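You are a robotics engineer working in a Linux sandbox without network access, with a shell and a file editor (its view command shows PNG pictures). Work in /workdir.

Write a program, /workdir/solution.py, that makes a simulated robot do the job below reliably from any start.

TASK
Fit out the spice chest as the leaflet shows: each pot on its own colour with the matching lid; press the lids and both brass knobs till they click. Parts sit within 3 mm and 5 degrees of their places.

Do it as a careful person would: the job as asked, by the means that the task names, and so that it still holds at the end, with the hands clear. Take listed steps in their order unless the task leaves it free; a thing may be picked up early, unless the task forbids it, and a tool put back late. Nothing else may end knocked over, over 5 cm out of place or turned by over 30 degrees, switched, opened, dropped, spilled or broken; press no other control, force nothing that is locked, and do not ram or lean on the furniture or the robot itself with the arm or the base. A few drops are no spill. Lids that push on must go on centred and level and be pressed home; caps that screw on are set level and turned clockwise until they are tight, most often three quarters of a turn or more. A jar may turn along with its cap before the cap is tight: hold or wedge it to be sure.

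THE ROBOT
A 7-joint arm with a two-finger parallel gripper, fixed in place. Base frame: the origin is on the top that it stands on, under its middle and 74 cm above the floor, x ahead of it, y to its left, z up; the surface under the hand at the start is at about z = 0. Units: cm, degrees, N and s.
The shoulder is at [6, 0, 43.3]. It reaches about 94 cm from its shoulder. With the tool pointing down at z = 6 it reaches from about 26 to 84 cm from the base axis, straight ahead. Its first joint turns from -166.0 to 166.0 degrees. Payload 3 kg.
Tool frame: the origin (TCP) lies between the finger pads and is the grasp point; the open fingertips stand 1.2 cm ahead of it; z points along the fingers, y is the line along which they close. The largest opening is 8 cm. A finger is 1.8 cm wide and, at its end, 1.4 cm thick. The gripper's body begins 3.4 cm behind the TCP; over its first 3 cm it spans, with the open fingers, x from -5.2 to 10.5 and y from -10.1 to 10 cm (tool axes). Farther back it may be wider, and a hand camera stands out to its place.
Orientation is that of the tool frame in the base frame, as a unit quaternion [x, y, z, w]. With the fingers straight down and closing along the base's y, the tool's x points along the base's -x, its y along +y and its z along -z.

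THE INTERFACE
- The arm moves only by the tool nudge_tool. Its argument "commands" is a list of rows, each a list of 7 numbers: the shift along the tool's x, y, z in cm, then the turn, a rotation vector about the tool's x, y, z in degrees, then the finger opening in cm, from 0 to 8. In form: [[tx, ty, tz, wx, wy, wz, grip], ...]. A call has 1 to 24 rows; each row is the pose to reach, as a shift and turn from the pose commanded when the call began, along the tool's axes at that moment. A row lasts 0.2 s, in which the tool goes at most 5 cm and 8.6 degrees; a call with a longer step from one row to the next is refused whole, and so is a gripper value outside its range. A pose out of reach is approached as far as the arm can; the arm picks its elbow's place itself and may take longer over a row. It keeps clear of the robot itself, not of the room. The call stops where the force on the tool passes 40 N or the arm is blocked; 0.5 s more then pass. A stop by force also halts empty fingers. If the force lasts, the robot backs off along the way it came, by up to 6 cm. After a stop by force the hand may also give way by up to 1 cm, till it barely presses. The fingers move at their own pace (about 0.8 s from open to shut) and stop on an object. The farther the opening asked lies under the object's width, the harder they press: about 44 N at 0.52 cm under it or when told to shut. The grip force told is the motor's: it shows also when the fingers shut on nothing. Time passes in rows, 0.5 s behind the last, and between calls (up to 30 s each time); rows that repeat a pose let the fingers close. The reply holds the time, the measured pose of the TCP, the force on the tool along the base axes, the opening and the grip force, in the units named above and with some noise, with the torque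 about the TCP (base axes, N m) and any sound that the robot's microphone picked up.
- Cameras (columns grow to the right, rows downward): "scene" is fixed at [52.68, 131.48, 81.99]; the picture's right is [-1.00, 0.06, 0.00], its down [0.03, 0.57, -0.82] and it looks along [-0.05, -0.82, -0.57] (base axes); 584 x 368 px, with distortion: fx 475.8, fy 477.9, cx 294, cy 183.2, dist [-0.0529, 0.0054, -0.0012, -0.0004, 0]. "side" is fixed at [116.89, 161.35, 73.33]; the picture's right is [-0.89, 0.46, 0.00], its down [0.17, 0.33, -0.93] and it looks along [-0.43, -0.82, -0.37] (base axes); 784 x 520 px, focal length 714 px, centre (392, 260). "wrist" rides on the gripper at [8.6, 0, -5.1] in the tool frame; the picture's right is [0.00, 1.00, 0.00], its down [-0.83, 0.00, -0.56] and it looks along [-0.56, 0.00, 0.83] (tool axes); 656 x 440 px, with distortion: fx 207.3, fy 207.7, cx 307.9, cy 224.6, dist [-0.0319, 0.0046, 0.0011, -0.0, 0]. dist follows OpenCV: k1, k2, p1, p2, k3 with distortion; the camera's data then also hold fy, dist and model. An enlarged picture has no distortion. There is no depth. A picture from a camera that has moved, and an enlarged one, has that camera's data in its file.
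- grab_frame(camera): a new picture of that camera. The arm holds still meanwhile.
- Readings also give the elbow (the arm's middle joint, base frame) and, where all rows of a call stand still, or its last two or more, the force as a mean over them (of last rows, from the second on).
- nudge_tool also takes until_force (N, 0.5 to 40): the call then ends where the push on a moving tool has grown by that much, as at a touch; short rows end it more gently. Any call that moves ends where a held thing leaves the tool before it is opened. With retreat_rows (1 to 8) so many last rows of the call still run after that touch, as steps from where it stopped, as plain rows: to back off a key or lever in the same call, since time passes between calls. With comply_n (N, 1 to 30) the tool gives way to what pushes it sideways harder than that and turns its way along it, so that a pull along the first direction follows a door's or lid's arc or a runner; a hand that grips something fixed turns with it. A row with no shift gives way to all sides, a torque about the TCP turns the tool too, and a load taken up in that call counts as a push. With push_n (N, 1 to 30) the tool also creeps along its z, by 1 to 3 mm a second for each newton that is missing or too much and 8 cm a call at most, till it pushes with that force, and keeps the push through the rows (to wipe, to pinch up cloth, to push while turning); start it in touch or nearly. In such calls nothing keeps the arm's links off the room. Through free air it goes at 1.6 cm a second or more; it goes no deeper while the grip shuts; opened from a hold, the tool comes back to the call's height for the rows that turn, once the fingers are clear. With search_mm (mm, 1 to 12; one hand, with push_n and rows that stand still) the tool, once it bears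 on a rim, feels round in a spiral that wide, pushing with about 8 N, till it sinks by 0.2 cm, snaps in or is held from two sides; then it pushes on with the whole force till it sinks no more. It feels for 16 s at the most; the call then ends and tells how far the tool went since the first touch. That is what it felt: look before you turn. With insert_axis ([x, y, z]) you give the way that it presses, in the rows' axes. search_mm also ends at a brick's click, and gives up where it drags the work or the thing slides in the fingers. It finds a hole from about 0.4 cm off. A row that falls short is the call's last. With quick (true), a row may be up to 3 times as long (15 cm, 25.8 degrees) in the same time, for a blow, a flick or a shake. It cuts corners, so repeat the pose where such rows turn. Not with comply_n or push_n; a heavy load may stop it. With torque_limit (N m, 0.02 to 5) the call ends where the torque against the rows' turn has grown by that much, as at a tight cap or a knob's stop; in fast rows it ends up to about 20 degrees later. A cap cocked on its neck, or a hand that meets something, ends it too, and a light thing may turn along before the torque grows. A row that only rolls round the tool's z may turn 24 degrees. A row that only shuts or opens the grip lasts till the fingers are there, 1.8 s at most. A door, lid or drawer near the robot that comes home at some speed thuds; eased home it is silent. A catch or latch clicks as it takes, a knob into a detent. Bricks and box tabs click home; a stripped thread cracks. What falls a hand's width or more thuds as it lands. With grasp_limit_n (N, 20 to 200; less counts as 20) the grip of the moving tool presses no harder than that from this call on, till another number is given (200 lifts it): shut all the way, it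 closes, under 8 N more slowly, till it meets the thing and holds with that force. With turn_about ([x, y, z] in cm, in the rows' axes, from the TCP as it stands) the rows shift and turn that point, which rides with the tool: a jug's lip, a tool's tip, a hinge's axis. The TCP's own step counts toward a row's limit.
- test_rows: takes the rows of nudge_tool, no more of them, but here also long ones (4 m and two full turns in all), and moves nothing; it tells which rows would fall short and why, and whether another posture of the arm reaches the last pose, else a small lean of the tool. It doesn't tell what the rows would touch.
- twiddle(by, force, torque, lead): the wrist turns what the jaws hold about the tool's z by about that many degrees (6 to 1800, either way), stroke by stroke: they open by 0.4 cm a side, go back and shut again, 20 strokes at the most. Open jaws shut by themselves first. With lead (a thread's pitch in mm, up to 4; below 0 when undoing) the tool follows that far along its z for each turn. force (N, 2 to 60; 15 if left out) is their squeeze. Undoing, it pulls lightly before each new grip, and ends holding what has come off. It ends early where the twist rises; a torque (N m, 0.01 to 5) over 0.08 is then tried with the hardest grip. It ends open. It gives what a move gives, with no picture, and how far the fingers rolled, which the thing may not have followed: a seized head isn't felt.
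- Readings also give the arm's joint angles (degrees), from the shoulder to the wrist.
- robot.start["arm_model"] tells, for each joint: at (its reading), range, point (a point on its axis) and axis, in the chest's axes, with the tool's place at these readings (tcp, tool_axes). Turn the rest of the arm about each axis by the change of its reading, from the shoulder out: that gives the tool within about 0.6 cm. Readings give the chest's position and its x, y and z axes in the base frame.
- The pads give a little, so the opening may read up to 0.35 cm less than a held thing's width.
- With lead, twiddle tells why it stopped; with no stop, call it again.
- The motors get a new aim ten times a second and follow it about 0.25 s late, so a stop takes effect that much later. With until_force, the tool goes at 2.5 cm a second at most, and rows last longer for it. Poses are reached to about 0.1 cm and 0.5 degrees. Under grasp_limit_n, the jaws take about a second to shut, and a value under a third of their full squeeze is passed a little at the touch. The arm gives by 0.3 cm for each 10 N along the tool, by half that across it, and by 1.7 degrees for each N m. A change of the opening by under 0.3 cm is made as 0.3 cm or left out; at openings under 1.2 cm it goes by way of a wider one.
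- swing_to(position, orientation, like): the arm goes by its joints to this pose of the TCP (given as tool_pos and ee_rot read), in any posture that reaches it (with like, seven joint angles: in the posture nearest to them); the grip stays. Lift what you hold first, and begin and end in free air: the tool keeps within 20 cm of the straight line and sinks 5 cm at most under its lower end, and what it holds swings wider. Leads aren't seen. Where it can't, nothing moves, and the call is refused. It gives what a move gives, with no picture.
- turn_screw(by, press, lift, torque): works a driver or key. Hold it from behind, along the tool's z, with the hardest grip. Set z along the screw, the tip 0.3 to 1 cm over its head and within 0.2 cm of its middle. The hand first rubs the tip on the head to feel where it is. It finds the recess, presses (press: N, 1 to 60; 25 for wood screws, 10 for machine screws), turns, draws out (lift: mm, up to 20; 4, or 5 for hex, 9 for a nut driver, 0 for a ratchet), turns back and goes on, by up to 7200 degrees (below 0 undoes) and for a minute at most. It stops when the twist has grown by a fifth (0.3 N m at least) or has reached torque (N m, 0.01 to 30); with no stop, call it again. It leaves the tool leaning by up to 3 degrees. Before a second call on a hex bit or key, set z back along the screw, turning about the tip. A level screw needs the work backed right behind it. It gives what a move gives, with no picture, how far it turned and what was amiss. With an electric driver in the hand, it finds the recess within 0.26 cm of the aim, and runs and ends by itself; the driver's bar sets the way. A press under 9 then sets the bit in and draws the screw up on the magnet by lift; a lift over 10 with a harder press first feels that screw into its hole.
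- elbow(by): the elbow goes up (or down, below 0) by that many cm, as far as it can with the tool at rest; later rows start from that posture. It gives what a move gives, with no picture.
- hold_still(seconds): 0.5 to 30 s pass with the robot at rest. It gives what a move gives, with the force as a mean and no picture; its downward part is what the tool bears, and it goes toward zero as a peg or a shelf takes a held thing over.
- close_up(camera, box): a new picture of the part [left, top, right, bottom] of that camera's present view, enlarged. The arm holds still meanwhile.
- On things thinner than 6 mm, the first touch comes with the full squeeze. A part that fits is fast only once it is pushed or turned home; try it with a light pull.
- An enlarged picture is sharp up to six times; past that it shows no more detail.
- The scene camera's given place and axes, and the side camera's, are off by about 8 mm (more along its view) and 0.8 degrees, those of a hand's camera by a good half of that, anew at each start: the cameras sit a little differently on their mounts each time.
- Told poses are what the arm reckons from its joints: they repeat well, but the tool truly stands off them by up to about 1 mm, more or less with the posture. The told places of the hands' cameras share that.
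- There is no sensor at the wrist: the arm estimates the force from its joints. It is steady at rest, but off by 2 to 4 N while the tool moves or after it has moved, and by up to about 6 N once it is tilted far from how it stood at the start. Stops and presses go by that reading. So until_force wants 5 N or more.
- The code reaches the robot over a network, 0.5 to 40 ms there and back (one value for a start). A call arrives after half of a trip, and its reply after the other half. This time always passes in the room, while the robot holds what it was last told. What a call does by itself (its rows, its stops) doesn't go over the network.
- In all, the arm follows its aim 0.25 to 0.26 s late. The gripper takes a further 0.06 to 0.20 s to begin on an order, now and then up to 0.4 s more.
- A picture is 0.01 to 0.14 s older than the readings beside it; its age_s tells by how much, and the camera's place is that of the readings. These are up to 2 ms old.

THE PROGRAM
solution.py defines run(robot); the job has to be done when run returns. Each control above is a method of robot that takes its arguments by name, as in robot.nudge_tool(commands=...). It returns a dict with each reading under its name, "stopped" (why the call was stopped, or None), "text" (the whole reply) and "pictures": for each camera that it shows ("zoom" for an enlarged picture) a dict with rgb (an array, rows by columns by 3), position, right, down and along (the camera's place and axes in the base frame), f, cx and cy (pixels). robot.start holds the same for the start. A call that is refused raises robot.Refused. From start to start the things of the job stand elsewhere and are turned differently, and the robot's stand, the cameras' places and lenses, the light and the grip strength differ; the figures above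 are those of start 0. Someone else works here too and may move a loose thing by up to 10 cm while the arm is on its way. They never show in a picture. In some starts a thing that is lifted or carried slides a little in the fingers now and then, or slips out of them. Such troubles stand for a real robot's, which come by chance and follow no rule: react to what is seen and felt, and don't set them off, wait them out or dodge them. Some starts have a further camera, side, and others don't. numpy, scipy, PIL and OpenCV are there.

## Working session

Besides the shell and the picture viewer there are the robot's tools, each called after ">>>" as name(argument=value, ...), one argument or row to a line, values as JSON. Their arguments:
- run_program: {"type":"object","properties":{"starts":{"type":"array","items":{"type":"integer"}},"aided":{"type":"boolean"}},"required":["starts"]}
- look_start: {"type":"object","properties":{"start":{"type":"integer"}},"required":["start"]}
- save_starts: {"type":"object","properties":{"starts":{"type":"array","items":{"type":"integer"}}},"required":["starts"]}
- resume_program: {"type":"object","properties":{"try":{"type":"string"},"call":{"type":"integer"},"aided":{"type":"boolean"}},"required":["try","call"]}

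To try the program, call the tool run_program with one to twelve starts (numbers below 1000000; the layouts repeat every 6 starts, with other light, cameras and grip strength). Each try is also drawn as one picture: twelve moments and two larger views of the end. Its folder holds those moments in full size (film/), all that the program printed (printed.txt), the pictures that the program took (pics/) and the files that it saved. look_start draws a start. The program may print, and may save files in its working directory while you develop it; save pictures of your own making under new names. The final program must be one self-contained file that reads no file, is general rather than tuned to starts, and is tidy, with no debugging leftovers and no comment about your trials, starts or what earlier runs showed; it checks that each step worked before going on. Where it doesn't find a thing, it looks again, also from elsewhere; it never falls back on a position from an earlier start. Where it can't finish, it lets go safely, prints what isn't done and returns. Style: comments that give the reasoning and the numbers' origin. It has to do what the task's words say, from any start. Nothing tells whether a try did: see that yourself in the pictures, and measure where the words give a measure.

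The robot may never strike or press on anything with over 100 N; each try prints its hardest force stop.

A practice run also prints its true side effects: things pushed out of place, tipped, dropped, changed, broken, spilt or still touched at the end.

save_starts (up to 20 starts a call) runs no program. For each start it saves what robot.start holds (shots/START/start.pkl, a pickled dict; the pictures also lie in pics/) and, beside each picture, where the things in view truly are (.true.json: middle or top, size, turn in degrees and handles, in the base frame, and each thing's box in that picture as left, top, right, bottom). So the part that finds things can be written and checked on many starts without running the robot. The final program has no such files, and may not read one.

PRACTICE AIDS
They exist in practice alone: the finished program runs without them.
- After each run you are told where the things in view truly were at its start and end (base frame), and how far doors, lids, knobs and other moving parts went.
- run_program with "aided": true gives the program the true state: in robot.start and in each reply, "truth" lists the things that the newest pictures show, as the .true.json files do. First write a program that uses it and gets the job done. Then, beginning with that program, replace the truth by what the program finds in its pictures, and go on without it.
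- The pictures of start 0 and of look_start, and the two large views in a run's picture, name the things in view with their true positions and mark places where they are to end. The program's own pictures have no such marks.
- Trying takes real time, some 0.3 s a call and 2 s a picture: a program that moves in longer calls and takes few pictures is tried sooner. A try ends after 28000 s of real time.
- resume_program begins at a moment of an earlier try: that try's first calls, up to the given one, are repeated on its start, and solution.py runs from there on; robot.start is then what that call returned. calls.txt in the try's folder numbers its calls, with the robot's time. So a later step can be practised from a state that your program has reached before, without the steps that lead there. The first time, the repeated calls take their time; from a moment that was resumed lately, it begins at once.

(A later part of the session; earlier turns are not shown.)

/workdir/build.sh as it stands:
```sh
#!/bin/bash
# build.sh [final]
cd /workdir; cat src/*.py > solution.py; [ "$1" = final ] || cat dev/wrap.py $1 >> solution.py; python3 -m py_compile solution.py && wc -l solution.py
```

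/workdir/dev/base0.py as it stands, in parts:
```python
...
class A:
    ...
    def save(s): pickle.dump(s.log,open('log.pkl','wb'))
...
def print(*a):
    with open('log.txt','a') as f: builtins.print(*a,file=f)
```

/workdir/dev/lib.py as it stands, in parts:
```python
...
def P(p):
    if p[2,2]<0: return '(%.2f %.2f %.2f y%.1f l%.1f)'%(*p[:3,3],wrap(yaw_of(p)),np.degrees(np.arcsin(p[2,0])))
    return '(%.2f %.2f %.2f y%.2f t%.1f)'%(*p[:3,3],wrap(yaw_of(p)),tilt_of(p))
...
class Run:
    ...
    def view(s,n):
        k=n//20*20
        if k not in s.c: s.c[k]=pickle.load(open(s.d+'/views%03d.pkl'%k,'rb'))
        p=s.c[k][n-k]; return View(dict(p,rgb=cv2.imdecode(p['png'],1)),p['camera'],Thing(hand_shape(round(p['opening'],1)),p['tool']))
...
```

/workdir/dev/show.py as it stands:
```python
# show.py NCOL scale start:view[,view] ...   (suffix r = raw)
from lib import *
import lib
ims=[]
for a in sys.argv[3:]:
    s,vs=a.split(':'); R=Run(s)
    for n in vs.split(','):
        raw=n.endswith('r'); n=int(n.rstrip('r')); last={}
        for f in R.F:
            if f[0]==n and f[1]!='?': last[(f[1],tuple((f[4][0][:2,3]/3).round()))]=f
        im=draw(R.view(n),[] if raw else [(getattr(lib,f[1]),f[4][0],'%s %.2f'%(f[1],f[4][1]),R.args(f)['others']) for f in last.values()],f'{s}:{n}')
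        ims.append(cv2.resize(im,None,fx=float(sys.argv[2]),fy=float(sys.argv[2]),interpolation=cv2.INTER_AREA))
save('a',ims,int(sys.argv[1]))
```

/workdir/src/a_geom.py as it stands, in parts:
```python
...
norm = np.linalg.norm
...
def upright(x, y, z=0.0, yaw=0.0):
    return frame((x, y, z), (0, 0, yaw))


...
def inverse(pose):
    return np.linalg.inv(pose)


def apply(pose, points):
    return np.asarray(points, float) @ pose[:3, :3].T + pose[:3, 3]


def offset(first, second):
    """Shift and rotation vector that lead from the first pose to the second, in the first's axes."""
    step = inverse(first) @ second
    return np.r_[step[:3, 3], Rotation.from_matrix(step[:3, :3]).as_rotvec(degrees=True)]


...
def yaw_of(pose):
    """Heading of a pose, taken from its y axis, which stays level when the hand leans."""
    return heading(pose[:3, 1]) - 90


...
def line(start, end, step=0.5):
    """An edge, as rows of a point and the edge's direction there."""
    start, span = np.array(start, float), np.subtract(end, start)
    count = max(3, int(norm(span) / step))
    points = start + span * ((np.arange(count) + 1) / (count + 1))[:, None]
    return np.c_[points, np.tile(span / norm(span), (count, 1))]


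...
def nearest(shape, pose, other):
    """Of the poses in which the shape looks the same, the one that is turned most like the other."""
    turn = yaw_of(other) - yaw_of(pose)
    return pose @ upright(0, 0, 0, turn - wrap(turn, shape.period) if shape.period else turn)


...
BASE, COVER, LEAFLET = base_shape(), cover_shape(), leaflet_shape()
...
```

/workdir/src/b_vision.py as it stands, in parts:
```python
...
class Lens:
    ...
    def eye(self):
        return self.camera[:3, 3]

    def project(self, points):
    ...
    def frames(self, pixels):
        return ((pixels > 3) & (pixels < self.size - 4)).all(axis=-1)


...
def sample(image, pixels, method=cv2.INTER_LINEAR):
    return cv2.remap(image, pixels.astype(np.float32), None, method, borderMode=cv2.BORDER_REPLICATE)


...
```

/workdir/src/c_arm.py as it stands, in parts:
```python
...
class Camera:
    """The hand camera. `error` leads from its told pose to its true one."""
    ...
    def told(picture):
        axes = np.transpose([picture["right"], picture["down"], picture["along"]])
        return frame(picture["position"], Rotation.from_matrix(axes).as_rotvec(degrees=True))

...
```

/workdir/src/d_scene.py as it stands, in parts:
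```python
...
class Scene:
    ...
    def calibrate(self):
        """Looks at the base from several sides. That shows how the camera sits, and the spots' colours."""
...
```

View /workdir/pics/a.png

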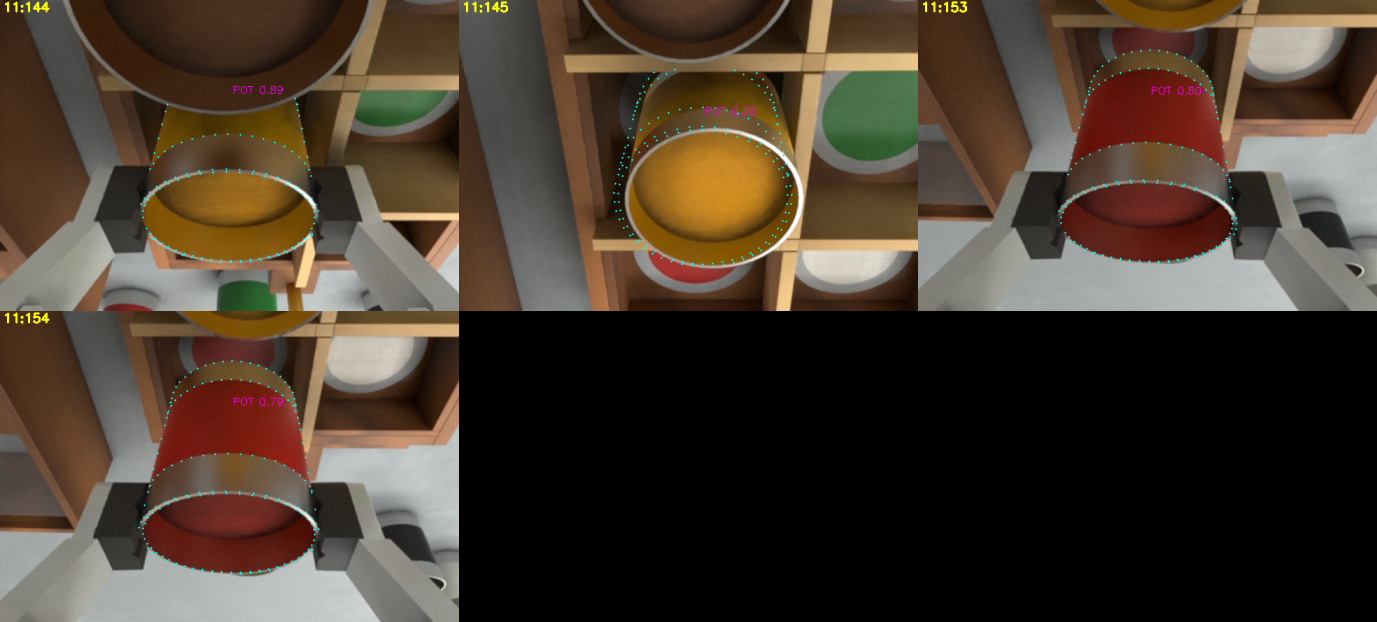

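```bash
cd /workdir; ./lg 12 | sed -n '/PLAN second short/,/SEATED second/p' | grep -v 'way\|test' | ./sh 120 | grep -v '^ #.*nudge [0-9]* (\|^MISS' | head -44
```

```text
PLAN second short divider (44.55 -7.44 0.50 y35.68 t0.0) [1.17] (46.04 -6.37 3.50 y35.7 l-0.0)
 #144 swing 0 (46.01 -6.43 10.47 y35.6 l-0.1) F [-1.5 0.6 -0.3] op 2.01 0.0 [-10 24 0 151 -1 5 -44] 
 fit v86 locate SHORT (44.64 -7.35 0.50 y35.46 t0.0) s0.94 v1.00 d [ 0.12 0.03 -0. -0. 0. -0.23]
 #148 nudge 16 u12 (46.11 -6.28 3.46 y35.3 l0.1) F [-0.1 1.5 -0.7] op 2.01 0.1 
 fit v87 locate SHORT (44.65 -7.38 0.49 y35.35 t0.1) s0.91 v1.00 d [-0.01 -0.03 -0.01 -0. 0.05 -0.11]
 fit v88 errors STRETCH (40.02 -10.56 0.46 y35.28 t0.2) s0.92 v1.00 d [ 0. 0.02 -0.02 0. -0. -0. ]
 near -0.02 far 0.00
HOLD [-0.01 -0.01 0. 0. 0. 0.16] (44.61 -7.33 0.47 y35.11 t0.2)
 fit v90 errors STRETCH (40.04 -10.61 7.42 y35.11 t0.2) s0.92 v1.00 d [ 0. 0.03 -0.12 -0. -0. -0. ]
 near -0.12 far -0.04
HOLD [0.01 0.03 0. 0. 0. 0.05] (44.62 -7.39 7.53 y35.07 t0.2)
 #156 swing 0 (51.82 24.95 15.15 y132.0 l-0.0) F [-1.9 0.4 -0.4] op 0.44 29.9 [ 28 26 0 132 0 22 -103] 
 fit v92 errors STRETCH (56.83 19.45 12.14 y131.79 t0.0) s0.92 v1.00 d [ 0. -0.09 -0.01 -0. -0. 0. ]
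 near -0.01 far 0.01
HOLD [ 0.06 -0.11 -0. 0. -0. 0.13] (53.15 23.59 12.15 y131.65 t0.0)
 fit v94 locate BASE (50.58 21.39 -0.03 y41.98 t0.0) s0.83 v0.82 d [-0.02 0.02 -0.02 -0. 0. 0.07]
 fit v95 errors STRETCH (56.70 19.38 5.49 y131.65 t0.0) s0.96 v1.00 d [ 0. -0.04 0.01 -0. -0. 0. ]
 near 0.01 far -0.02
HOLD [-0.02 -0.02 0. 0. 0. -0.11] (52.96 23.57 5.48 y131.77 t0.0)
 fit v97 errors STRETCH (56.81 19.39 5.45 y132.23 t0.0) s0.96 v1.00 d [-0. 0.03 0.01 0. 0. -0. ]
 near 0.01 far -0.01
HOLD [ 0. 0.03 0. -0. 0. -0.03] (53.04 23.54 5.44 y132.26 t0.0)
 fit v99 errors STRETCH (56.74 19.47 5.46 y132.26 t0.0) s0.95 v1.00 d [ 0. -0.03 -0.01 -0. -0. 0. ]
 near -0.01 far -0.01
HOLD [ 0.01 -0.03 0. -0. -0. -0.02] (52.98 23.61 5.47 y132.28 t0.0)
 fit v101 errors STRETCH (56.73 19.38 5.50 y131.81 t0.0) s0.95 v1.00 d [-0. -0. -0.02 -0. 0. -0. ]
 near -0.02 far -0.04
HOLD [-0.01 -0.01 0. 0. 0. 0.04] (52.99 23.57 5.52 y131.77 t0.0)
 #177 nudge 11 u9 (51.68 24.91 7.69 y132.0 l-0.0) F [-1.2 0.8 -0.1] op 0.44 30.2 
 fit v103 errors STRETCH (56.73 19.40 4.70 y131.77 t0.0) s0.95 v1.00 d [-0. 0.02 0.01 0. 0. -0. ]
 near 0.01 far -0.01
HOLD [-0.03 0.02 0. 0. 0. -0. ] (52.98 23.60 4.69 y131.78 t0.0)
LEDGE 3.2 -0.48
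 #180 nudge 2 u9 (51.69 24.90 7.53 y132.0 l-0.0) F [-1.8 0.5 -1.5] op 0.44 29.7 
 #181 nudge 11 u9 (51.67 24.91 6.84 y132.0 l-0.0) F [-4.5 1.3 -0.5] op 0.44 29.4 
 fit v105 errors STRETCH (56.71 19.43 3.90 y131.78 t0.0) s0.98 v1.00 d [ 0. -0.01 0.06 0. -0. 0. ]
 near 0.06 far -0.01
HOLD [ 0.07 -0.01 -0. -0. -0. -0.01] (53.02 23.56 3.84 y131.79 t0.0)
LEDGE 2.2 -0.33
 #184 nudge 10 u9 (51.66 24.91 6.17 y132.0 l-0.0) F [-1.2 2.8 0.2] op 0.44 30.4 
 fit v107 errors STRETCH (56.73 19.37 3.20 y131.79 t0.0) s0.96 v1.00 d [ 0. 0.01 0.03 0. -0. 0. ]
 near 0.03 far -0.02
HOLD [-0.04 0.01 0. 0. 0. -0.01] (52.97 23.58 3.17 y131.80 t0.0)
LEDGE 1.6 -0.40
```

```bash
cd /workdir; ./lg 15 | sed -n '/PLAN long/,$p' | grep -v 'way\|test' | ./sh 130 | head -30
```

```text
PLAN long divider (41.11 -13.55 0.50 y42.97 t0.0) [0.87] (40.44 -14.17 3.50 y43.0 l-0.0)
 #57 nudge 1 (43.57 -5.61 31.01 y-8.3 l29.9) F [2.2 -0.4 1.6] op 1.99 0.1 
 #58 swing 0 (40.41 -14.15 10.45 y42.8 l0.1) F [0.7 0.2 2.1] op 1.99 0.1 [-23 22 0 157 -3 1 -63] 
 fit v46 review LONG (41.30 -13.58 0.50 y42.88 t0.0) s0.42 v1.00 d [ 0.12 -0.16 -0. -0. -0. -0.09]
 fit v46 review SHORT (38.51 -10.77 0.50 y42.89 t0.0) s0.44 v0.80 d [-0.01 -0.21 0. 0. 0. -0.08]
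 fit v46 review SHORT (35.81 -7.86 0.50 y42.82 t0.0) s0.43 v1.00 d [-0.01 -0.24 -0. 0. -0. -0.12]
 fit v46 review LID (27.00 -6.46 0.00 y0.00 t0.0) s0.25 v1.00 d [ 0.51 -0.14 0. -0. 0. 0. ]
 fit v47 locate LID (26.65 -6.60 -0.00 y-0.00 t0.0) s0.17 v1.00 d [ 0.16 -0.29 -0. -0. -0. -0. ]
 fit v46 review LID (39.03 4.34 -0.00 y-0.00 t0.0) s0.25 v1.00 d [ 0.65 -0.25 -0. -0. 0. -0. ]
 fit v48 locate LID (38.55 4.84 -0.00 y-0.00 t0.0) s0.20 v1.00 d [ 0.18 0.24 0. 0. -0. 0. ]
 fit v46 review LID (33.59 0.07 0.00 y-0.00 t0.0) s0.26 v1.00 d [ 0.45 -0.23 -0. 0. -0. -0. ]
 fit v49 locate LID (33.19 0.05 0.00 y-0.00 t0.0) s0.15 v1.00 d [ 0.05 -0.24 -0. 0. 0. 0. ]
 #63 nudge 7 (40.39 -14.19 31.00 y42.8 l-0.3) F [2.4 -1.2 2.0] op 1.99 0.0 
 #64 swing 0 (48.92 21.47 30.93 y26.5 l22.0) F [3.5 1.4 3.6] op 1.99 0.1 [ 25 10 2 122 0 70 0] 
 fit v51 search LID (33.15 0.33 0.00 y-0.00 t0.0) s0.88 v1.00 d [-0.01 -0.04 0. -0. -0. -0. ]
 fit v52 search LID (38.38 4.62 -0.00 y0.00 t0.0) s0.80 v1.00 d [-0.03 -0.04 -0. 0. -0. 0. ]
 fit v53 search LID (26.51 -6.27 -0.00 y-0.00 t0.0) s0.86 v0.88 d [-0.02 -0.05 -0. -0. -0. -0. ]
PLAN long divider (41.11 -13.55 0.50 y42.97 t0.0) [0.87] (40.44 -14.17 3.50 y43.0 l-0.0)
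 #69 nudge 1 (48.93 21.43 30.94 y26.6 l22.1) F [3.5 1.4 3.6] op 1.99 0.0 
 #70 swing 0 (40.39 -14.18 10.49 y43.0 l0.0) F [0.3 -0.8 1.5] op 1.99 0.1 [-23 22 0 157 -2 1 -64] 
 fit v54 review LONG (41.13 -13.73 0.50 y42.90 t0.0) s0.43 v1.00 d [-0.11 -0.15 0. 0. 0. -0.07]
 fit v54 review SHORT (35.81 -7.86 0.50 y42.92 t0.0) s0.44 v1.00 d [-0.01 -0.25 -0. 0. -0. -0.02]
 fit v54 review LID (39.07 4.20 -0.00 y-0.00 t0.0) s0.43 v1.00 d [ 0.69 -0.42 -0. -0. -0. -0. ]
 fit v55 locate LONG (41.53 -13.49 0.50 y42.86 t0.0) s0.41 v1.00 d [ 0.35 -0.24 -0. -0. -0. -0.11]
 #74 nudge 15 u12 (40.87 -14.15 3.53 y42.9 l0.0) F [3.2 0.1 2.6] op 1.99 0.0 
 fit v56 locate LONG (41.73 -13.92 0.57 y42.90 t0.2) s0.76 v0.81 d [-0.14 -0.45 0.07 -0.08 0.18 0.04]
 #76 nudge 1 (40.86 -14.14 3.54 y42.9 l0.0) F [3.3 -0.1 2.8] op 0.43 32.1 
 fit v57 errors STRETCH (35.05 -19.55 0.81 y42.92 t0.1) s0.23 v0.97 d [-0. -0. 0.27 0. 0. 0. ]
 near 0.27 far -0.06
HOLD [ 0. -0.02 0. -0. 0. 0.11] (41.54 -13.54 0.54 y42.81 t0.1)
```

```bash
cd /workdir; for s in 15 3; do ./lg $s | sed -n '1,/^THING base/p' | grep -v 'search\|review' | grep 'CAL\|THING\|fit\|Trouble' | ./sh 130 | head -5; done;  ./lg 12 | sed -n '/PLAN second short/,/SEATED second/p' | tail -12 | ./sh 130; cd dev; cat > c1.py <<'E'
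from lib import *
for s in sys.argv[1:]:
    R=Run(s); last={}
    for f in R.F:
        if f[5]=='sight_base': last[f[0]]=f
    for n,f in last.items(): print(s,n,P(f[4][0]),'%.2f %.2f'%f[4][1:], offset(Camera.told(R.view(n).picture),R.view(n).camera))
E
python3 c1.py 15 3
```

```text
CAL [-0.05 0.47 -0.25 0.03 -0.26 0.74] {'brown': (-6.5 -3.25) 'black': (-6.5 3.25) 'yellow': (0.0 -3.25) 'green': (0.0 3.25) 'red'
 fit v28 locate POT (71.09 37.72 -0.00 y0.00 t0.0) s0.36 v1.00 d [-0.12 0.22 -0. -0. -0. 0. ]
 fit v29 locate POT (47.57 38.40 0.00 y-0.00 t0.0) s0.44 v1.00 d [-0.01 0.44 -0. -0. 0. -0. ]
 fit v30 locate POT (61.36 37.33 0.00 y0.00 t0.0) s0.42 v1.00 d [-0.38 0.15 -0. 0. 0. 0. ]
THING (0.00 0.00 0.00 y0.00 t0.0)
 raise Trouble("the base isn't where it was")
<run_path>.Trouble: the base isn't where it was
HOLD [-0.04 0.01 0. 0. 0. -0.01] (52.97 23.58 3.17 y131.80 t0.0)
LEDGE 1.6 -0.40
 #187 nudge 4 u9 (51.69 24.93 5.44 y132.0 l-0.0) F [-2.0 1.2 0.1] op 0.44 29.5 
 #188 nudge 11 u9 (51.72 24.95 5.00 y132.1 l-0.1) F [-1.6 0.8 4.8] op 0.44 30.0 
 fit v109 errors STRETCH (56.79 19.47 2.06 y131.91 t0.1) s0.98 v1.00 d [-0. -0.03 0.08 0. 0. -0. ]
 near 0.08 far -0.03
HOLD [ 0.01 -0.03 0. 0. 0. -0. ] (53.06 23.64 2.00 y131.91 t0.1)
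LEFT 0.04
 #191 nudge 1 (51.72 24.96 5.00 y132.0 l-0.1) F [-1.3 0.6 -0.2] op 2.04 0.1 
 #192 nudge 3 (51.63 24.84 11.71 y132.0 l-0.1) F [-0.5 -0.4 -1.4] op 2.04 0.2 
 fit v111 locate SHORT (53.08 23.54 2.16 y131.96 t1.6) s0.93 v0.93 d [-0.07 -0.05 0.19 0.26 1.58 -0.01]
SEATED second short divider [-0.07 -0.05 0.19 0.26 1.58 -0.01]
15 0 (47.73 20.82 -0.40 y40.88 t0.1) 0.85 1.00 [ 0.  0.  0.  0.  0. -0.]
15 1 (47.75 20.66 -0.12 y40.79 t0.1) 0.88 0.97 [-0.    0.08 -0.4   0.09 -0.05 -0.01]
15 2 (48.06 20.78 0.03 y39.79 t0.3) 0.93 0.98 [ 0.01  0.41 -0.32  0.09 -0.41  0.99]
15 3 (48.08 20.72 -0.06 y39.88 t0.5) 0.90 0.97 [-0.    0.42 -0.31  0.1  -0.4   1.2 ]
15 4 (48.24 20.77 0.06 y39.80 t0.5) 0.89 0.98 [-0.02  0.43 -0.33  0.1  -0.36  0.96]
15 5 (48.29 20.73 0.04 y39.92 t0.4) 0.89 1.00 [ 0.02  0.46 -0.31  0.06 -0.35  0.86]
3 0 (47.75 20.20 -0.77 y41.72 t0.4) 0.86 1.00 [-0.  0.  0. -0.  0. -0.]
3 1 (47.89 20.30 -0.13 y41.64 t0.1) 0.88 0.97 [ 0.    0.13 -0.73 -0.39  0.   -0.  ]
3 2 (48.89 21.41 0.04 y41.44 t0.4) 0.93 0.56 [ 1.43  0.5  -0.64 -0.37  0.02  0.32]
```

```bash
cd /workdir; ./lg 12 | sed -n '/PLAN first short/,/SEATED first/p' | tail -9 | ./sh 130; ./lg 15 | head -7 | ./sh; ./lg 3 | head -4 | ./sh; cd dev; cat > c2.py <<'E'
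from lib import *
import lib
def sightings(s):
    R=Run(s); last={}
    for f in R.F:
        if f[5]=='sight_base': last[f[0]]=f
    return [(R.view(n),f[4][0]) for n,f in last.items() if f[4][1]>.53]
class C(Camera):
    def __init__(s): pass
if __name__=='__main__':
  for s in sys.argv[1:]:
    S=sightings(s); S=[(v,nearest(BASE,p,S[0][1])) for v,p in S]; c=C()
    for drop in[None]+list(range(len(S))):
        b=c.calibrate([x for i,x in enumerate(S) if i!=drop]); print(s,drop,P(b),offset(np.eye(4),c.error),np.array([norm(offset(b,c.told(v.picture)@c.error@inverse(v.camera)@p)[:3]) for v,p in S]))
E
python3 c2.py 15
```

```text
 #137 nudge 10 u9 (46.89 20.57 8.32 y131.3 l0.6) F [-2.8 2.4 5.1] op 0.41 30.0 
 fit v82 errors STRETCH (51.82 15.02 2.25 y131.86 t0.6) s0.95 v0.92 d [ 0. -0.03 0.28 0. -0. -0. ]
 near 0.28 far 0.00
HOLD [ 0.02 -0.03 -0. 0. -0. -0. ] (48.10 19.17 1.91 y131.86 t0.6)
LEFT -0.00
 #140 nudge 1 (46.88 20.56 8.31 y131.2 l0.7) F [-1.8 -0.3 0.9] op 2.01 0.0 
 #141 nudge 3 (46.91 20.54 15.16 y131.3 l0.1) F [-0.6 0.6 -0.8] op 2.01 0.1 
 fit v84 locate SHORT (48.06 19.04 2.88 y130.66 t3.3) s0.76 v0.90 d [-0.05 0.21 0.9 3.22 0.64 -1.23]
SEATED first short divider [-0.05 0.21 0.9 3.22 0.64 -1.23]
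 #1 swing 0 (48.86 21.54 30.97 y26.5 l21.9) F [1.7 1.0 1.7] op 7.99 0.0 [ 26 10 1 122 0 70 0] 
 #3 swing 0 (47.68 20.73 16.03 y26.5 l-0.0) F [1.8 -0.1 1.8] op 7.99 0.1 [ 25 19 1 143 -1 18 1] 
 #5 swing 0 (47.72 20.73 19.03 y-53.7 l19.9) F [1.9 0.0 2.2] op 7.99 0.1 [ 22 16 1 139 34 35 47] 
 #7 swing 0 (47.72 20.73 16.99 y26.6 l34.0) F [3.3 1.8 3.2] op 7.99 0.0 [ 24 30 2 117 -1 67 1] 
 #9 swing 0 (47.65 20.76 19.00 y106.5 l20.2) F [1.9 1.0 4.2] op 7.99 0.1 [ 30 16 0 138 -35 36 -46] 
 #11 swing 0 (47.62 20.72 17.96 y-173.6 l10.0) F [2.6 1.2 2.1] op 7.99 0.0 [ 24 15 0 148 -22 7 -141] 
CAL [-0.05 0.47 -0.25 0.03 -0.26 0.74] {'brown': (-6.5 -3.25) 'black': (-6.5 3.25) 'yellow': (0.0 -3.25) 'green': (0.0 3.25) 'red': (6.5 -3.25) 'white
 #1 swing 0 (48.11 23.08 30.99 y28.6 l22.0) F [-0.4 1.7 -0.7] op 8.02 0.0 [ 24 10 5 122 -1 70 0] 
 #3 swing 0 (47.90 20.29 16.01 y25.7 l0.2) F [-0.2 -0.8 -0.5] op 8.02 0.1 [ 26 19 0 143 0 19 0] 
 #5 swing 0 (47.98 20.36 18.94 y-54.3 l20.1) F [-1.7 0.7 -1.0] op 8.02 0.0 [ 22 16 0 138 34 36 47] 
Traceback (most recent call last):
15 None (48.17 20.79 -0.03 y40.12 t0.0) [-0.05  0.47 -0.25  0.03 -0.26  0.74] [0.05 0.02 0.1  0.09 0.08 0.08]
15 0 (48.17 20.77 -0.01 y40.00 t0.0) [-0.34  0.49 -0.26  0.08  0.42  1.03] [0.26 0.03 0.05 0.1  0.07 0.09]
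15 1 (48.17 20.80 -0.02 y40.35 t0.0) [-0.1   0.47 -0.27  0.03 -0.16  0.54] [0.04 0.04 0.11 0.08 0.08 0.09]
15 2 (48.19 20.81 0.00 y40.05 t0.0) [-0.06  0.5  -0.28  0.02 -0.28  0.82] [0.03 0.04 0.17 0.09 0.09 0.05]
15 3 (48.18 20.79 -0.21 y41.05 t0.0) [ 0.01  0.32 -0.06 -0.13 -0.28 -0.27] [0.05 0.05 0.07 0.2  0.04 0.04]
15 4 (48.17 20.76 -0.02 y39.95 t0.0) [-0.04  0.51 -0.27  0.09 -0.35  0.91] [0.03 0.04 0.11 0.08 0.13 0.09]
15 5 (48.11 20.80 0.01 y40.01 t0.0) [ 0.02  0.46 -0.31  0.06 -0.35  0.86] [0.03 0.03 0.06 0.07 0.08 0.2 ]
```

```bash
cd /workdir; ./lg 12 | sed -n '/PLAN first short/,/SEATED first/p' | grep 'errors\|near\|LEDGE\|touch' | ./sh 130 | awk '/errors/{printf "%s %s z%s | ",$2,$10,$(NF-3);next} /touch/{printf "TOUCH %s ",$7;next} {print}' | head -20; echo; ./lg 17 | sed -n '/PLAN second short/,$p' | grep 'errors\|near\|LEDGE\|touch\|MISS' | ./sh 130 | awk '/errors/{printf "%s %s z%s | ",$2,$10,$(NF-3);next} /touch/{printf "TOUCH %s ",$7;next} /near/{printf "%s ",$0;next} {print}' | head -14
```

```text
v61 s0.93 z0. |  near -0.01 far 0.02
v63 s0.70 z-0. |  near -1.42 far 0.15
v63 s0.92 z-0. | v63 s0.92 z-0. | v63 s0.90 z-0. | v63 s0.90 z-0. | v63 s0.86 z-0. | v63 s0.86 z-0. | v65 s0.93 z0. |  near 0.16 far 0.00
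v68 s0.93 z0. |  near 0.23 far 0.00
v70 s0.93 z0. |  near 0.19 far 0.00
v72 s0.93 z0. |  near 0.20 far 0.00
v74 s0.93 z0. |  near 0.12 far 0.00
v76 s0.91 z0. |  near 0.12 far 0.00
LEDGE 3.2 -0.46
v78 s0.93 z0. |  near 0.21 far 0.00
LEDGE 2.2 -0.29
v80 s0.91 z0. |  near 0.25 far 0.00
LEDGE 1.6 -0.35
v82 s0.95 z0. |  near 0.28 far 0.00

v103 s0.86 z0. |  near 0.08 far -0.04 v105 s0.89 z-0. |  near -0.03 far -0.05 v107 s0.88 z0. |  near 0.25 far 0.02 v110 s0.90 z0. |  near 0.28 far -0.01 MISS 0.054 [ 0.02 0.03 -3.47 -0.24 -0.1 0.01]
v112 s0.91 z0. |  near 0.32 far -0.05 MISS 0.050 [-0.05 0. -3.55 0.24 0.1 -0.01]
v114 s0.89 z0. |  near 0.34 far -0.01 MISS 0.045 [ 0.04 -0.03 -3.5 -0.16 -0.01 -0.01]
v116 s0.87 z0. |  near 0.28 far -0.03 MISS 0.036 [-0.04 0.03 -3.5 0.32 0.02 0.01]
TOUCH 8.16 v118 s0.88 z0. |  near 0.34 far -0.05 LEDGE 3.2 0.11
v120 s0.90 z0. |  near 0.34 far -0.04 MISS 0.073 [-0.09 -0.02 -3.45 -0.03 0.49 -0.25]
v122 s0.92 z0. |  near 0.35 far -0.02 v122 s0.91 z-0. | v122 s0.91 z0. | v122 s0.91 z0. | v122 s0.91 z0. | v122 s0.92 z-0. | v122 s0.91 z0. | MISS 0.090 [ 0.2 -0.04 -3.69 -0.4 -2.01 -0.29]
v124 s0.91 z-0. |  near 0.00 far -0.02 MISS 0.034 [ 0.04 0.02 -3.52 0.3 -0.34 0.2 ]
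v126 s0.91 z-0. |  near -0.00 far 0.01 LEDGE 3.2 -0.41
v128 s0.92 z0. |  near 0.55 far -0.16 v128 s0.90 z0. | v128 s0.90 z0. | v128 s0.91 z0. | v128 s0.90 z0. | v128 s0.91 z-0. | v128 s0.91 z-0. | LEDGE 2.2 0.66
v130 s0.89 z0. |  near 0.05 far -0.03 MISS 0.179 [ 0.16 0.04 -2.69 0.03 -0.2 0.45]
v132 s0.92 z0. |  near 0.08 far -0.10 MISS 0.066 [ 0.06 -0. -2.57 -0.09 -0.21 -0.36]
v134 s0.92 z0. |  near 0.20 far -0.14 v134 s0.92 z0. | v134 s0.92 z0. | v134 s0.92 z0. | v134 s0.92 z0. | v134 s0.92 z0. | v134 s0.92 z0. | MISS 0.104 [ 0.17 -0.04 -2.51 -0.04 -1.7 0.12]
v136 s0.92 z0. |  near 0.20 far -0.06 MISS 0.045 [-0.05 0.01 -2.51 0.01 0.25 -0.07]
```

```bash
cd /workdir/dev; python3 show.py 4 0.5 12:61r,62r,63r,64r,67r 15:56,57 17:109r,116r,117r,118r,119r; ../lg 12 | sed -n '/PLAN first short/,/v66/p' | grep 'nudge\|HOLD' | ../sh 130 | sed -n 3,7p
```

```text
 #98 nudge 1 (48.50 -9.57 3.48 y35.3 l0.1) F [-3.1 0.1 -0.7] op 0.44 30.0 
HOLD [-0.01 -0.01 0. 0. 0. 0.09] (47.00 -10.63 0.48 y35.19 t0.1)
 #101 nudge 6 (48.48 -9.57 10.48 y35.3 l0.3) F [-0.6 1.6 0.7] op 0.41 30.2 
HOLD [-0.12 0.02 3.43 0. -0. 0. ] (47.05 -10.56 4.06 y35.19 t0.3)
HOLD [ 0.07 -0.09 0. -0. -0. -0.12] (48.36 19.21 12.25 y131.72 t0.2)
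```

View /workdir/pics/a.png

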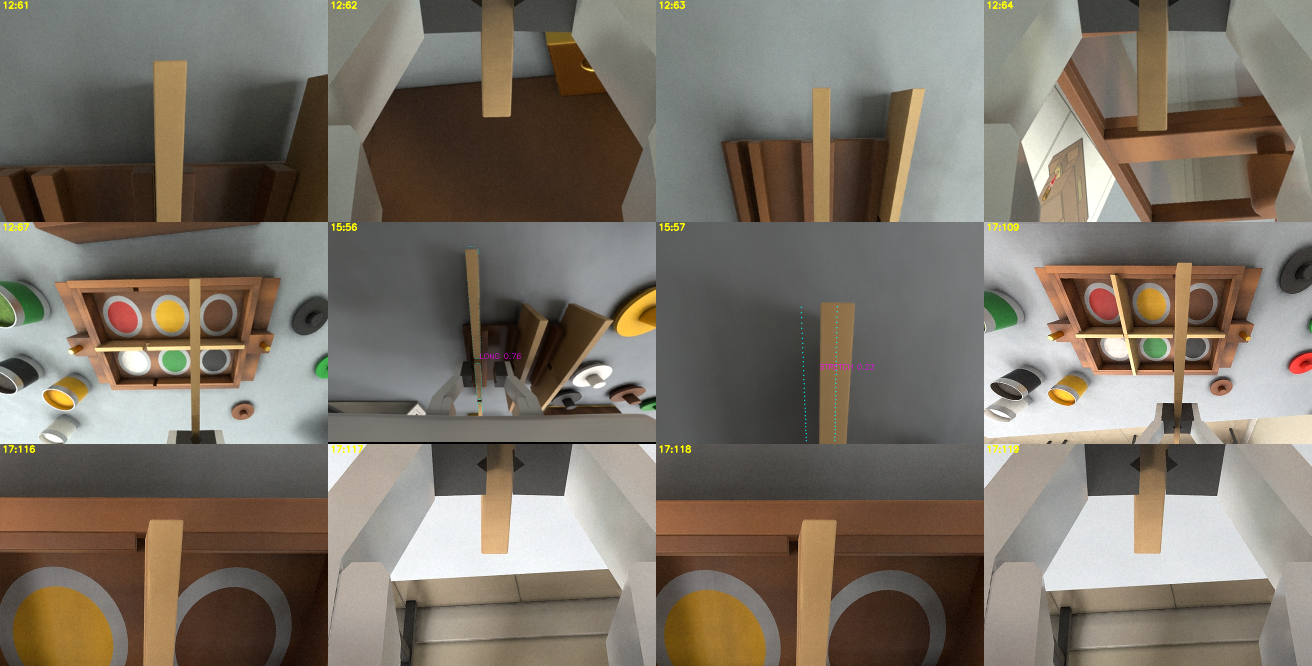

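```bash
cd /workdir; sed -n '304,309p' runs/017_start0/calls.txt | cut -c1-150; cat > dev/x20.py <<'E'
def _run(robot):
    r=robot.nudge_tool(commands=[[0,0,.6*k,0,0,0,6] for k in (1,2,3,4)])
    r=robot.nudge_tool(commands=[[0,0,0,0,0,0,0]]); robot.grab_frame(camera='wrist')
    r=robot.nudge_tool(commands=[[0,0,-1.4*k,0,0,0,0] for k in (1,2,3,4,5,5)]); print(r['opening'],r['stopped'],r['tool_pos']); robot.grab_frame(camera='wrist')
    r=robot.nudge_tool(commands=[[2*k,0,0,0,0,0,0] for k in range(1,9)]); print(r['opening'],r['stopped'],r['tool_pos']); robot.grab_frame(camera='wrist')
E
./build.sh dev/x20.py
```

```text
304 332.6 s nudge_tool
305 332.7 s close_up
306 334.3 s nudge_tool
307 334.3 s close_up
308 336.0 s nudge_tool
309 337.4 s nudge_tool
1355 solution.py
```

>>> resume_program(
  try="017_start16",
  call=233,
)

```text
start 16: the program ran to its end; ended at 247 s after 7 calls; force stops 0; side effects: none; picture: runs/018_start16/film.png
truly, at the start (base frame, cm): teak chest base middle [48.8, 20.3, 3.0], turned -135.0 degrees; long divider middle [42.1, -13.3, 2.1], turned -145.0 degrees; short divider middle [37.5, -6.7, 2.1], turned -145.0 degrees; short divider middle [39.8, -10.0, 2.1], turned -145.0 degrees; brown spice pot middle [77.8, 45.1, 2.5], turned -119.0 degrees; red spice pot middle [73.4, 36.3, 2.5], turned -104.0 degrees; yellow spice pot middle [53.1, 41.7, 2.5], turned -144.0 degrees; green spice pot middle [59.4, 38.0, 2.5], turned -135.0 degrees; black spice pot middle [67.0, 41.4, 2.5], turned -138.0 degrees; chest cover middle [63.3, 10.5, 3.9], turned -139.0 degrees; white spice pot middle [64.1, 50.7, 2.5], turned -133.0 degrees; red pot lid middle [18.6, 14.1, 1.1], turned -167.0 degrees; brown pot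 lid middle [35.6, 26.8, 1.1], turned -168.0 degrees; white pot lid middle [32.6, 0.2, 1.1], turned -130.0 degrees; green pot lid middle [24.9, 3.2, 1.1], turned -113.0 degrees; black pot lid middle [39.3, 4.2, 1.1], turned -132.0 degrees
truly, at the end (base frame, cm): teak chest base middle [48.8, 20.3, 3.0], turned -135.0 degrees; long divider middle [48.8, 20.3, 3.6], turned -135.0 degrees; short divider middle [51.0, 22.6, 3.6], turned -45.0 degrees; short divider middle [46.4, 18.0, 3.6], turned -45.0 degrees; brown spice pot middle [46.5, 13.4, 4.5], turned 61.0 degrees; red spice pot middle [75.7, 35.9, 2.5], turned -103.0 degrees; yellow spice pot middle [51.1, 18.1, 4.5], turned 156.0 degrees; green spice pot middle [59.4, 38.0, 2.5], turned -135.0 degrees; black spice pot middle [67.0, 41.4, 2.5], turned -138.0 degrees; chest cover middle [63.3, 10.5, 3.9], turned -139.0 degrees; white spice pot middle [64.1, 50.7, 2.5], turned -133.0 degrees; red pot lid middle [18.6, 14.1, 1.1], turned -167.0 degrees; brown pot lid middle [35.6, 26.8, 1.1], turned -168.0 degrees; white pot lid middle [32.6, 0.2, 1.1], turned -130.0 degrees; green pot lid middle [24.9, 3.2, 1.1], turned -113.0 degrees; black pot lid middle [39.3, 4.2, 1.1], turned -132.0 degrees
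3.26 stopped in row 6: the held thing left the tool; the commanded pose is now the measured one [73.24, 36.14, 9.46]
0.0 None [69.01, 20.67, 9.48]
```

```bash
cd /workdir; for s in 0 12 7 13 2 15 10 16 5 11 17; do echo "$s $(./lg $s | grep '^CAL\|^THING base\|^THING long\|^THING brown pot' | sed 's/{.*//; s/THING [a-z ]*//; s/ t0.0//' | tr '\n' ' ' | tr -s ' ') | $(./sm $s | grep -v 'pot\|lid\|knob\|cover\|NOTE' | sed 's/SEATED.*//; s/M[0-9]* //g; s/P[^ ]* //g; s/L-0.[2-5][0-9]/./g' | tr -d '\n' | cut -c1-70)"; done; ./lg 17 | sed -n '/PLAN second short/,$p' | grep 'u9\|BASE\|LEDGE' | ./sh 110 | head -14
```

```text
0 CAL [-0.13 0.01 0.18 -0.26 -0.08 -0.14] (50.34 21.24 0.01 y42.42) (49.27 -14.10 0.50 y36.06) (83.15 30.99 0.00 y-0.00)  | . left-0.01, . . . left0.08, . . . left0.08, 
12 CAL [-0.17 0.28 0.69 -0.04 -0.13 0.82] (50.62 21.37 -0.03 y41.93) (49.22 -13.92 0.50 y35.68) (83.19 31.08 0.00 y-0.00)  | . left0.05, . . . left-0.00, . . . left0.04, 
7 CAL [-0.15 -0.26 -0.06 -0.21 -0.53 0.28] (40.33 -20.44 -0.06 y1.09) (20.91 -41.22 0.50 y2.30) (78.71 -31.61 0.00 y-0.01)  | . left0.06, . . . left0.08, . . . left0.11, 
13 CAL [-0.4 -0.36 -0.31 0.03 -0.01 0.04] (40.43 -20.35 -0.04 y1.42) (21.20 -41.23 0.50 y2.66) (78.85 -31.41 -0.00 y-0.01)  | . left0.10, . . . left0.21, . . . left0.15, 
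2 CAL [-0.14 0.32 0.86 0.35 -0.26 -0.03] (49.71 20.59 -0.04 y39.16) (42.38 -12.45 0.50 y32.02) (79.50 41.66 -0.00 y-0.00)  | . left0.04, . . . left0.03, . . . left0.03, 
15 CAL [-0.05 0.47 -0.25 0.03 -0.26 0.74] (48.17 20.79 -0.03 y40.12) (41.11 -13.55 0.50 y42.97) (82.32 31.53 0.00 y-0.00)  | . left1.82, . left1.35, L-0.06 L0.04 L0.07 L0.64 L-0.16 left1.39, . le
10 CAL [-0.36 -0.32 1.19 -0.22 0.14 -0.34] (48.79 20.34 0.00 y44.86) (42.07 -13.31 0.50 y34.64) (77.84 45.02 -0.00 y0.00)  | . left0.04, . . . left-0.01, . . . left-0.00, 
16  | 
5 CAL [-0.32 0.16 -0.19 0.37 0.27 -0.26] (50.26 -18.58 -0.06 y172.71) (22.18 -40.44 0.50 y4.76) (82.47 -26.02 0.00 y-0.01)  | . left0.07, . . . left0.03, . . . left0.02, 
11 CAL [ 0.39 -0.53 0.2 0.07 -0.7 0.33] (50.21 -18.71 -0.00 y171.77) (21.69 -40.28 0.50 y3.91) (82.31 -26.28 0.00 y-0.01)  | . left0.03, . L0.00 . . left0.15, . . . left0.12, 
17 CAL [-0.47 -0.08 -0.56 0.24 0.56 -0.2 ] (49.99 -18.59 -0.03 y172.21) (21.78 -40.23 0.50 y4.33) (82.17 -26.15 -0.00 y-0.01)  | . left0.58, . left0.08, . . . left0.01, L0.11 . L0.66 L0.52 L0.13 L0.2
 fit v109 locate BASE (49.90 -18.53 -0.10 y172.26 t0.0) s0.83 v0.83 d [ 0.08 -0.06 -0.05 -0. -0. -0.04]
LEDGE 3.2 0.11
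LEDGE 3.2 -0.41
LEDGE 2.2 0.66
LEDGE 2.2 0.52
LEDGE 2.2 0.13
LEDGE 2.2 0.22
LEDGE 2.2 -0.29
LEDGE 1.6 -0.31
LEDGE 1.6 0.61
LEDGE 2.2 0.09
LEDGE 2.2 0.07
LEDGE 2.2 -0.29
LEDGE 1.6 -0.31
```

```bash
cd /workdir; mv runs/018_start16 runs/018_x16; cd dev; cat > c3.py <<'E'
from c2 import *
for s in sys.argv[1:]:
    S=sightings(s); S=[(v,nearest(BASE,p,S[0][1])) for v,p in S]; c=C()
    b=c.calibrate(S)
    O=np.array([offset(b,c.told(v.picture)@c.error@inverse(v.camera)@p) for v,p in S])
    print(s,'age',np.array([v.picture.get('age_s') for v,p in S]),''.join('wz'[not v.dist.any()] for v,p in S),'res',norm(O[:,:3],axis=1),'rot',norm(O[:,3:],axis=1),'meantilt',O[:,3:5].mean(0))
    if s in('15','0'): print(O)
E
python3 c3.py 15 0 17 5 2 10 12 11 7 13
```

```text
15 age [0.09 0.09 0.08 0.1  0.1  0.08] wwzwzw res [0.05 0.02 0.1  0.09 0.08 0.08] rot [0.08 0.14 0.28 0.42 0.47 0.37] meantilt [-0.05 -0.12]
[[ 0.01  0.04 -0.03 -0.05 -0.05 -0.01]
 [-0.01  0.    0.01  0.11 -0.04 -0.06]
 [-0.09 -0.04  0.01 -0.18  0.21 -0.05]
 [-0.02  0.03 -0.08 -0.35 -0.03  0.22]
 [ 0.07  0.02  0.03 -0.01 -0.46 -0.08]
 [ 0.04 -0.07  0.03  0.19 -0.32 -0.05]]
0 age [0.03 0.05 0.04 0.05 0.03 0.04] wwzwzw res [0.05 0.09 0.04 0.06 0.03 0.07] rot [0.11 0.07 0.47 0.11 0.42 0.79] meantilt [0.14 0.12]
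[[-0.    0.02 -0.04  0.11 -0.04  0.01]
 [ 0.03 -0.01 -0.08 -0.01 -0.06 -0.02]
 [-0.    0.04 -0.01 -0.3   0.34  0.11]
 [ 0.02 -0.01  0.05  0.07 -0.07  0.02]
 [ 0.03 -0.    0.01  0.42 -0.01 -0.07]
 [-0.07  0.01  0.01  0.55  0.57 -0.04]]
17 age [0.11 0.12 0.13 0.13 0.12 0.11] wwzwzw res [0.07 0.02 0.03 0.01 0.03 0.03] rot [0.12 0.14 0.35 0.13 0.19 0.39] meantilt [ 0.03 -0.06]
5 age [0.07 0.09 0.1  0.07 0.09 0.07] wwzwzw res [0.04 0.02 0.03 0.01 0.02 0.01] rot [0.42 0.22 0.42 0.32 0.14 0.26] meantilt [-0.1   0.09]
2 age [0.12 0.13 0.11 0.1  0.12 0.12] wwzwzw res [0.02 0.03 0.03 0.03 0.02 0.03] rot [0.38 0.19 0.17 0.21 0.3  0.28] meantilt [0.02 0.07]
10 age [0.01 0.04 0.02 0.04 0.03 0.04] wwzwzw res [0.02 0.01 0.04 0.01 0.04 0.02] rot [0.08 0.1  0.24 0.13 0.03 0.04] meantilt [-0.09  0.01]
12 age [0.03 0.04 0.03 0.04 0.03 0.03] wwzwzw res [0.01 0.01 0.02 0.01 0.02 0.01] rot [0.32 0.21 0.06 0.06 0.09 0.1 ] meantilt [ 0.11 -0.  ]
11 age [0.11 0.11 0.1  0.1  0.1  0.11] wwzwzw res [0.03 0.04 0.04 0.02 0.02 0.02] rot [0.38 0.06 0.17 0.09 0.3  0.09] meantilt [-0.11 -0.04]
7 age [0.03 0.03 0.05 0.04 0.05 0.05] wwzwzz res [0.08 0.02 0.03 0.02 0.02 0.03] rot [0.32 0.02 0.24 0.04 0.13 0.2 ] meantilt [0.04 0.03]
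13 age [0.09 0.11 0.11 0.1  0.11 0.09] wwzwzz res [0.04 0.03 0.03 0.01 0.02 0.02] rot [0.44 0.1  0.23 0.21 0.32 0.22] meantilt [0.17 0.02]
```

```bash
cd /workdir/dev; cat > f1.py <<'E'
from lib import *
ims=[]
for s,xy in(('0',(59,46.1)),('16',(79.6,33.8))):
    R=Run(s); N=max(f[0] for f in R.F); best=[]
    for n in range(N-45,N+1):
        v=R.view(n); p=v.project(np.array([*xy,2.4]))
        if v.frames(p) and (p>60).all() and (p<v.size-60).all(): best.append((v.focal[0]/norm(v.eye-(*xy,2.4)),n,p))
    for sc,n,p in sorted(best,key=lambda b:-b[0])[:4:3]:
        v=R.view(n); h=int(sc*5.5); im=cv2.getRectSubPix(np.clip(v.rgb*1.3,0,255).astype(np.uint8),(2*h,2*h),tuple(p)); ims.append(cv2.resize(im,(330,330),interpolation=cv2.INTER_CUBIC)); print(s,n,sc)
save('a',ims,4)
E
python3 f1.py; ls ../pics | tr '\n' ' ' | cut -c1-600
```

```text
0 182 33.67955794071053
0 164 33.185734092380436
16 129 30.477965263902707
16 152 24.7707536679885
a.png b.png m_scene.png m_side.png m_wrist.png 
```

View /workdir/pics/a.png

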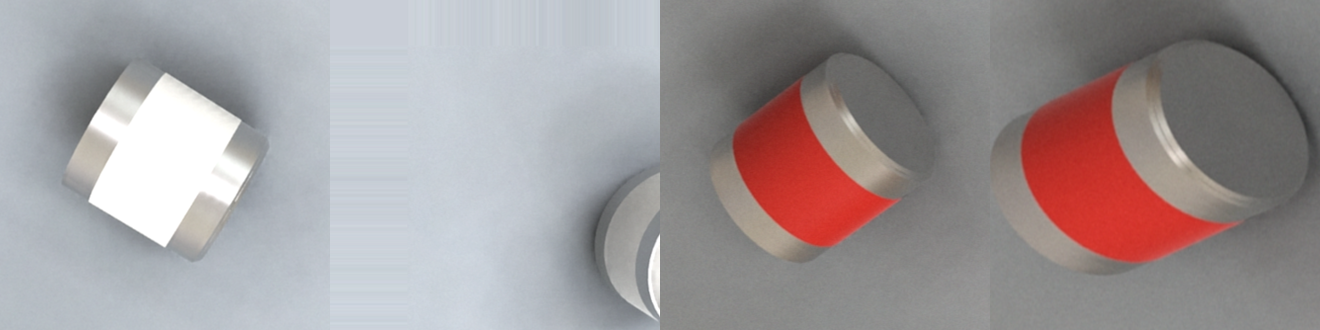

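```bash
cd /workdir; cp -r src src_v17; cd dev; cat > r1.py <<'E'
from lib import *
ims=[]
for s,n in(('12',63),('12',90),('0',None),('2',None)):
    R=Run(s)
    f=[f for f in R.F if f[1]=='SHORT' and f[5]=='locate']
    p=f[0][4][0]
    if n is None: n=[g for g in R.F if g[1]=='SHORT' and g[5]=='locate' and g[4][0][2,3]<1][-1][0]+3
    v=R.view(n); p=upright(*p[:2,3],0,yaw_of(p))
    if apply(inverse(p),v.eye)[0]>0: p=p@upright(0,0,0,180)
    xs=np.arange(-5,0,.02); ys=np.arange(-7,7,.02)
    g=np.stack(np.broadcast_arrays(xs[:,None],-ys[None],1.8),-1)
    im=np.clip(sample(v.rgb,v.project(apply(p,g)))*2,0,255).astype(np.uint8)
    for k in range(0,700,50): cv2.line(im,(k,0),(k,12),(255,255,0)); cv2.line(im,(0,k),(12,k),(255,255,0))
    print(s,n,apply(inverse(p),v.eye)); ims.append(im)
save('a',ims,2)
E
python3 r1.py
```

```text
12 63 [-6.1  -0.11 15.14]
12 90 [-6.16  3.89 15.14]
0 78 [-6.1   4.06 15.39]
2 79 [-6.08  3.87 14.97]
```

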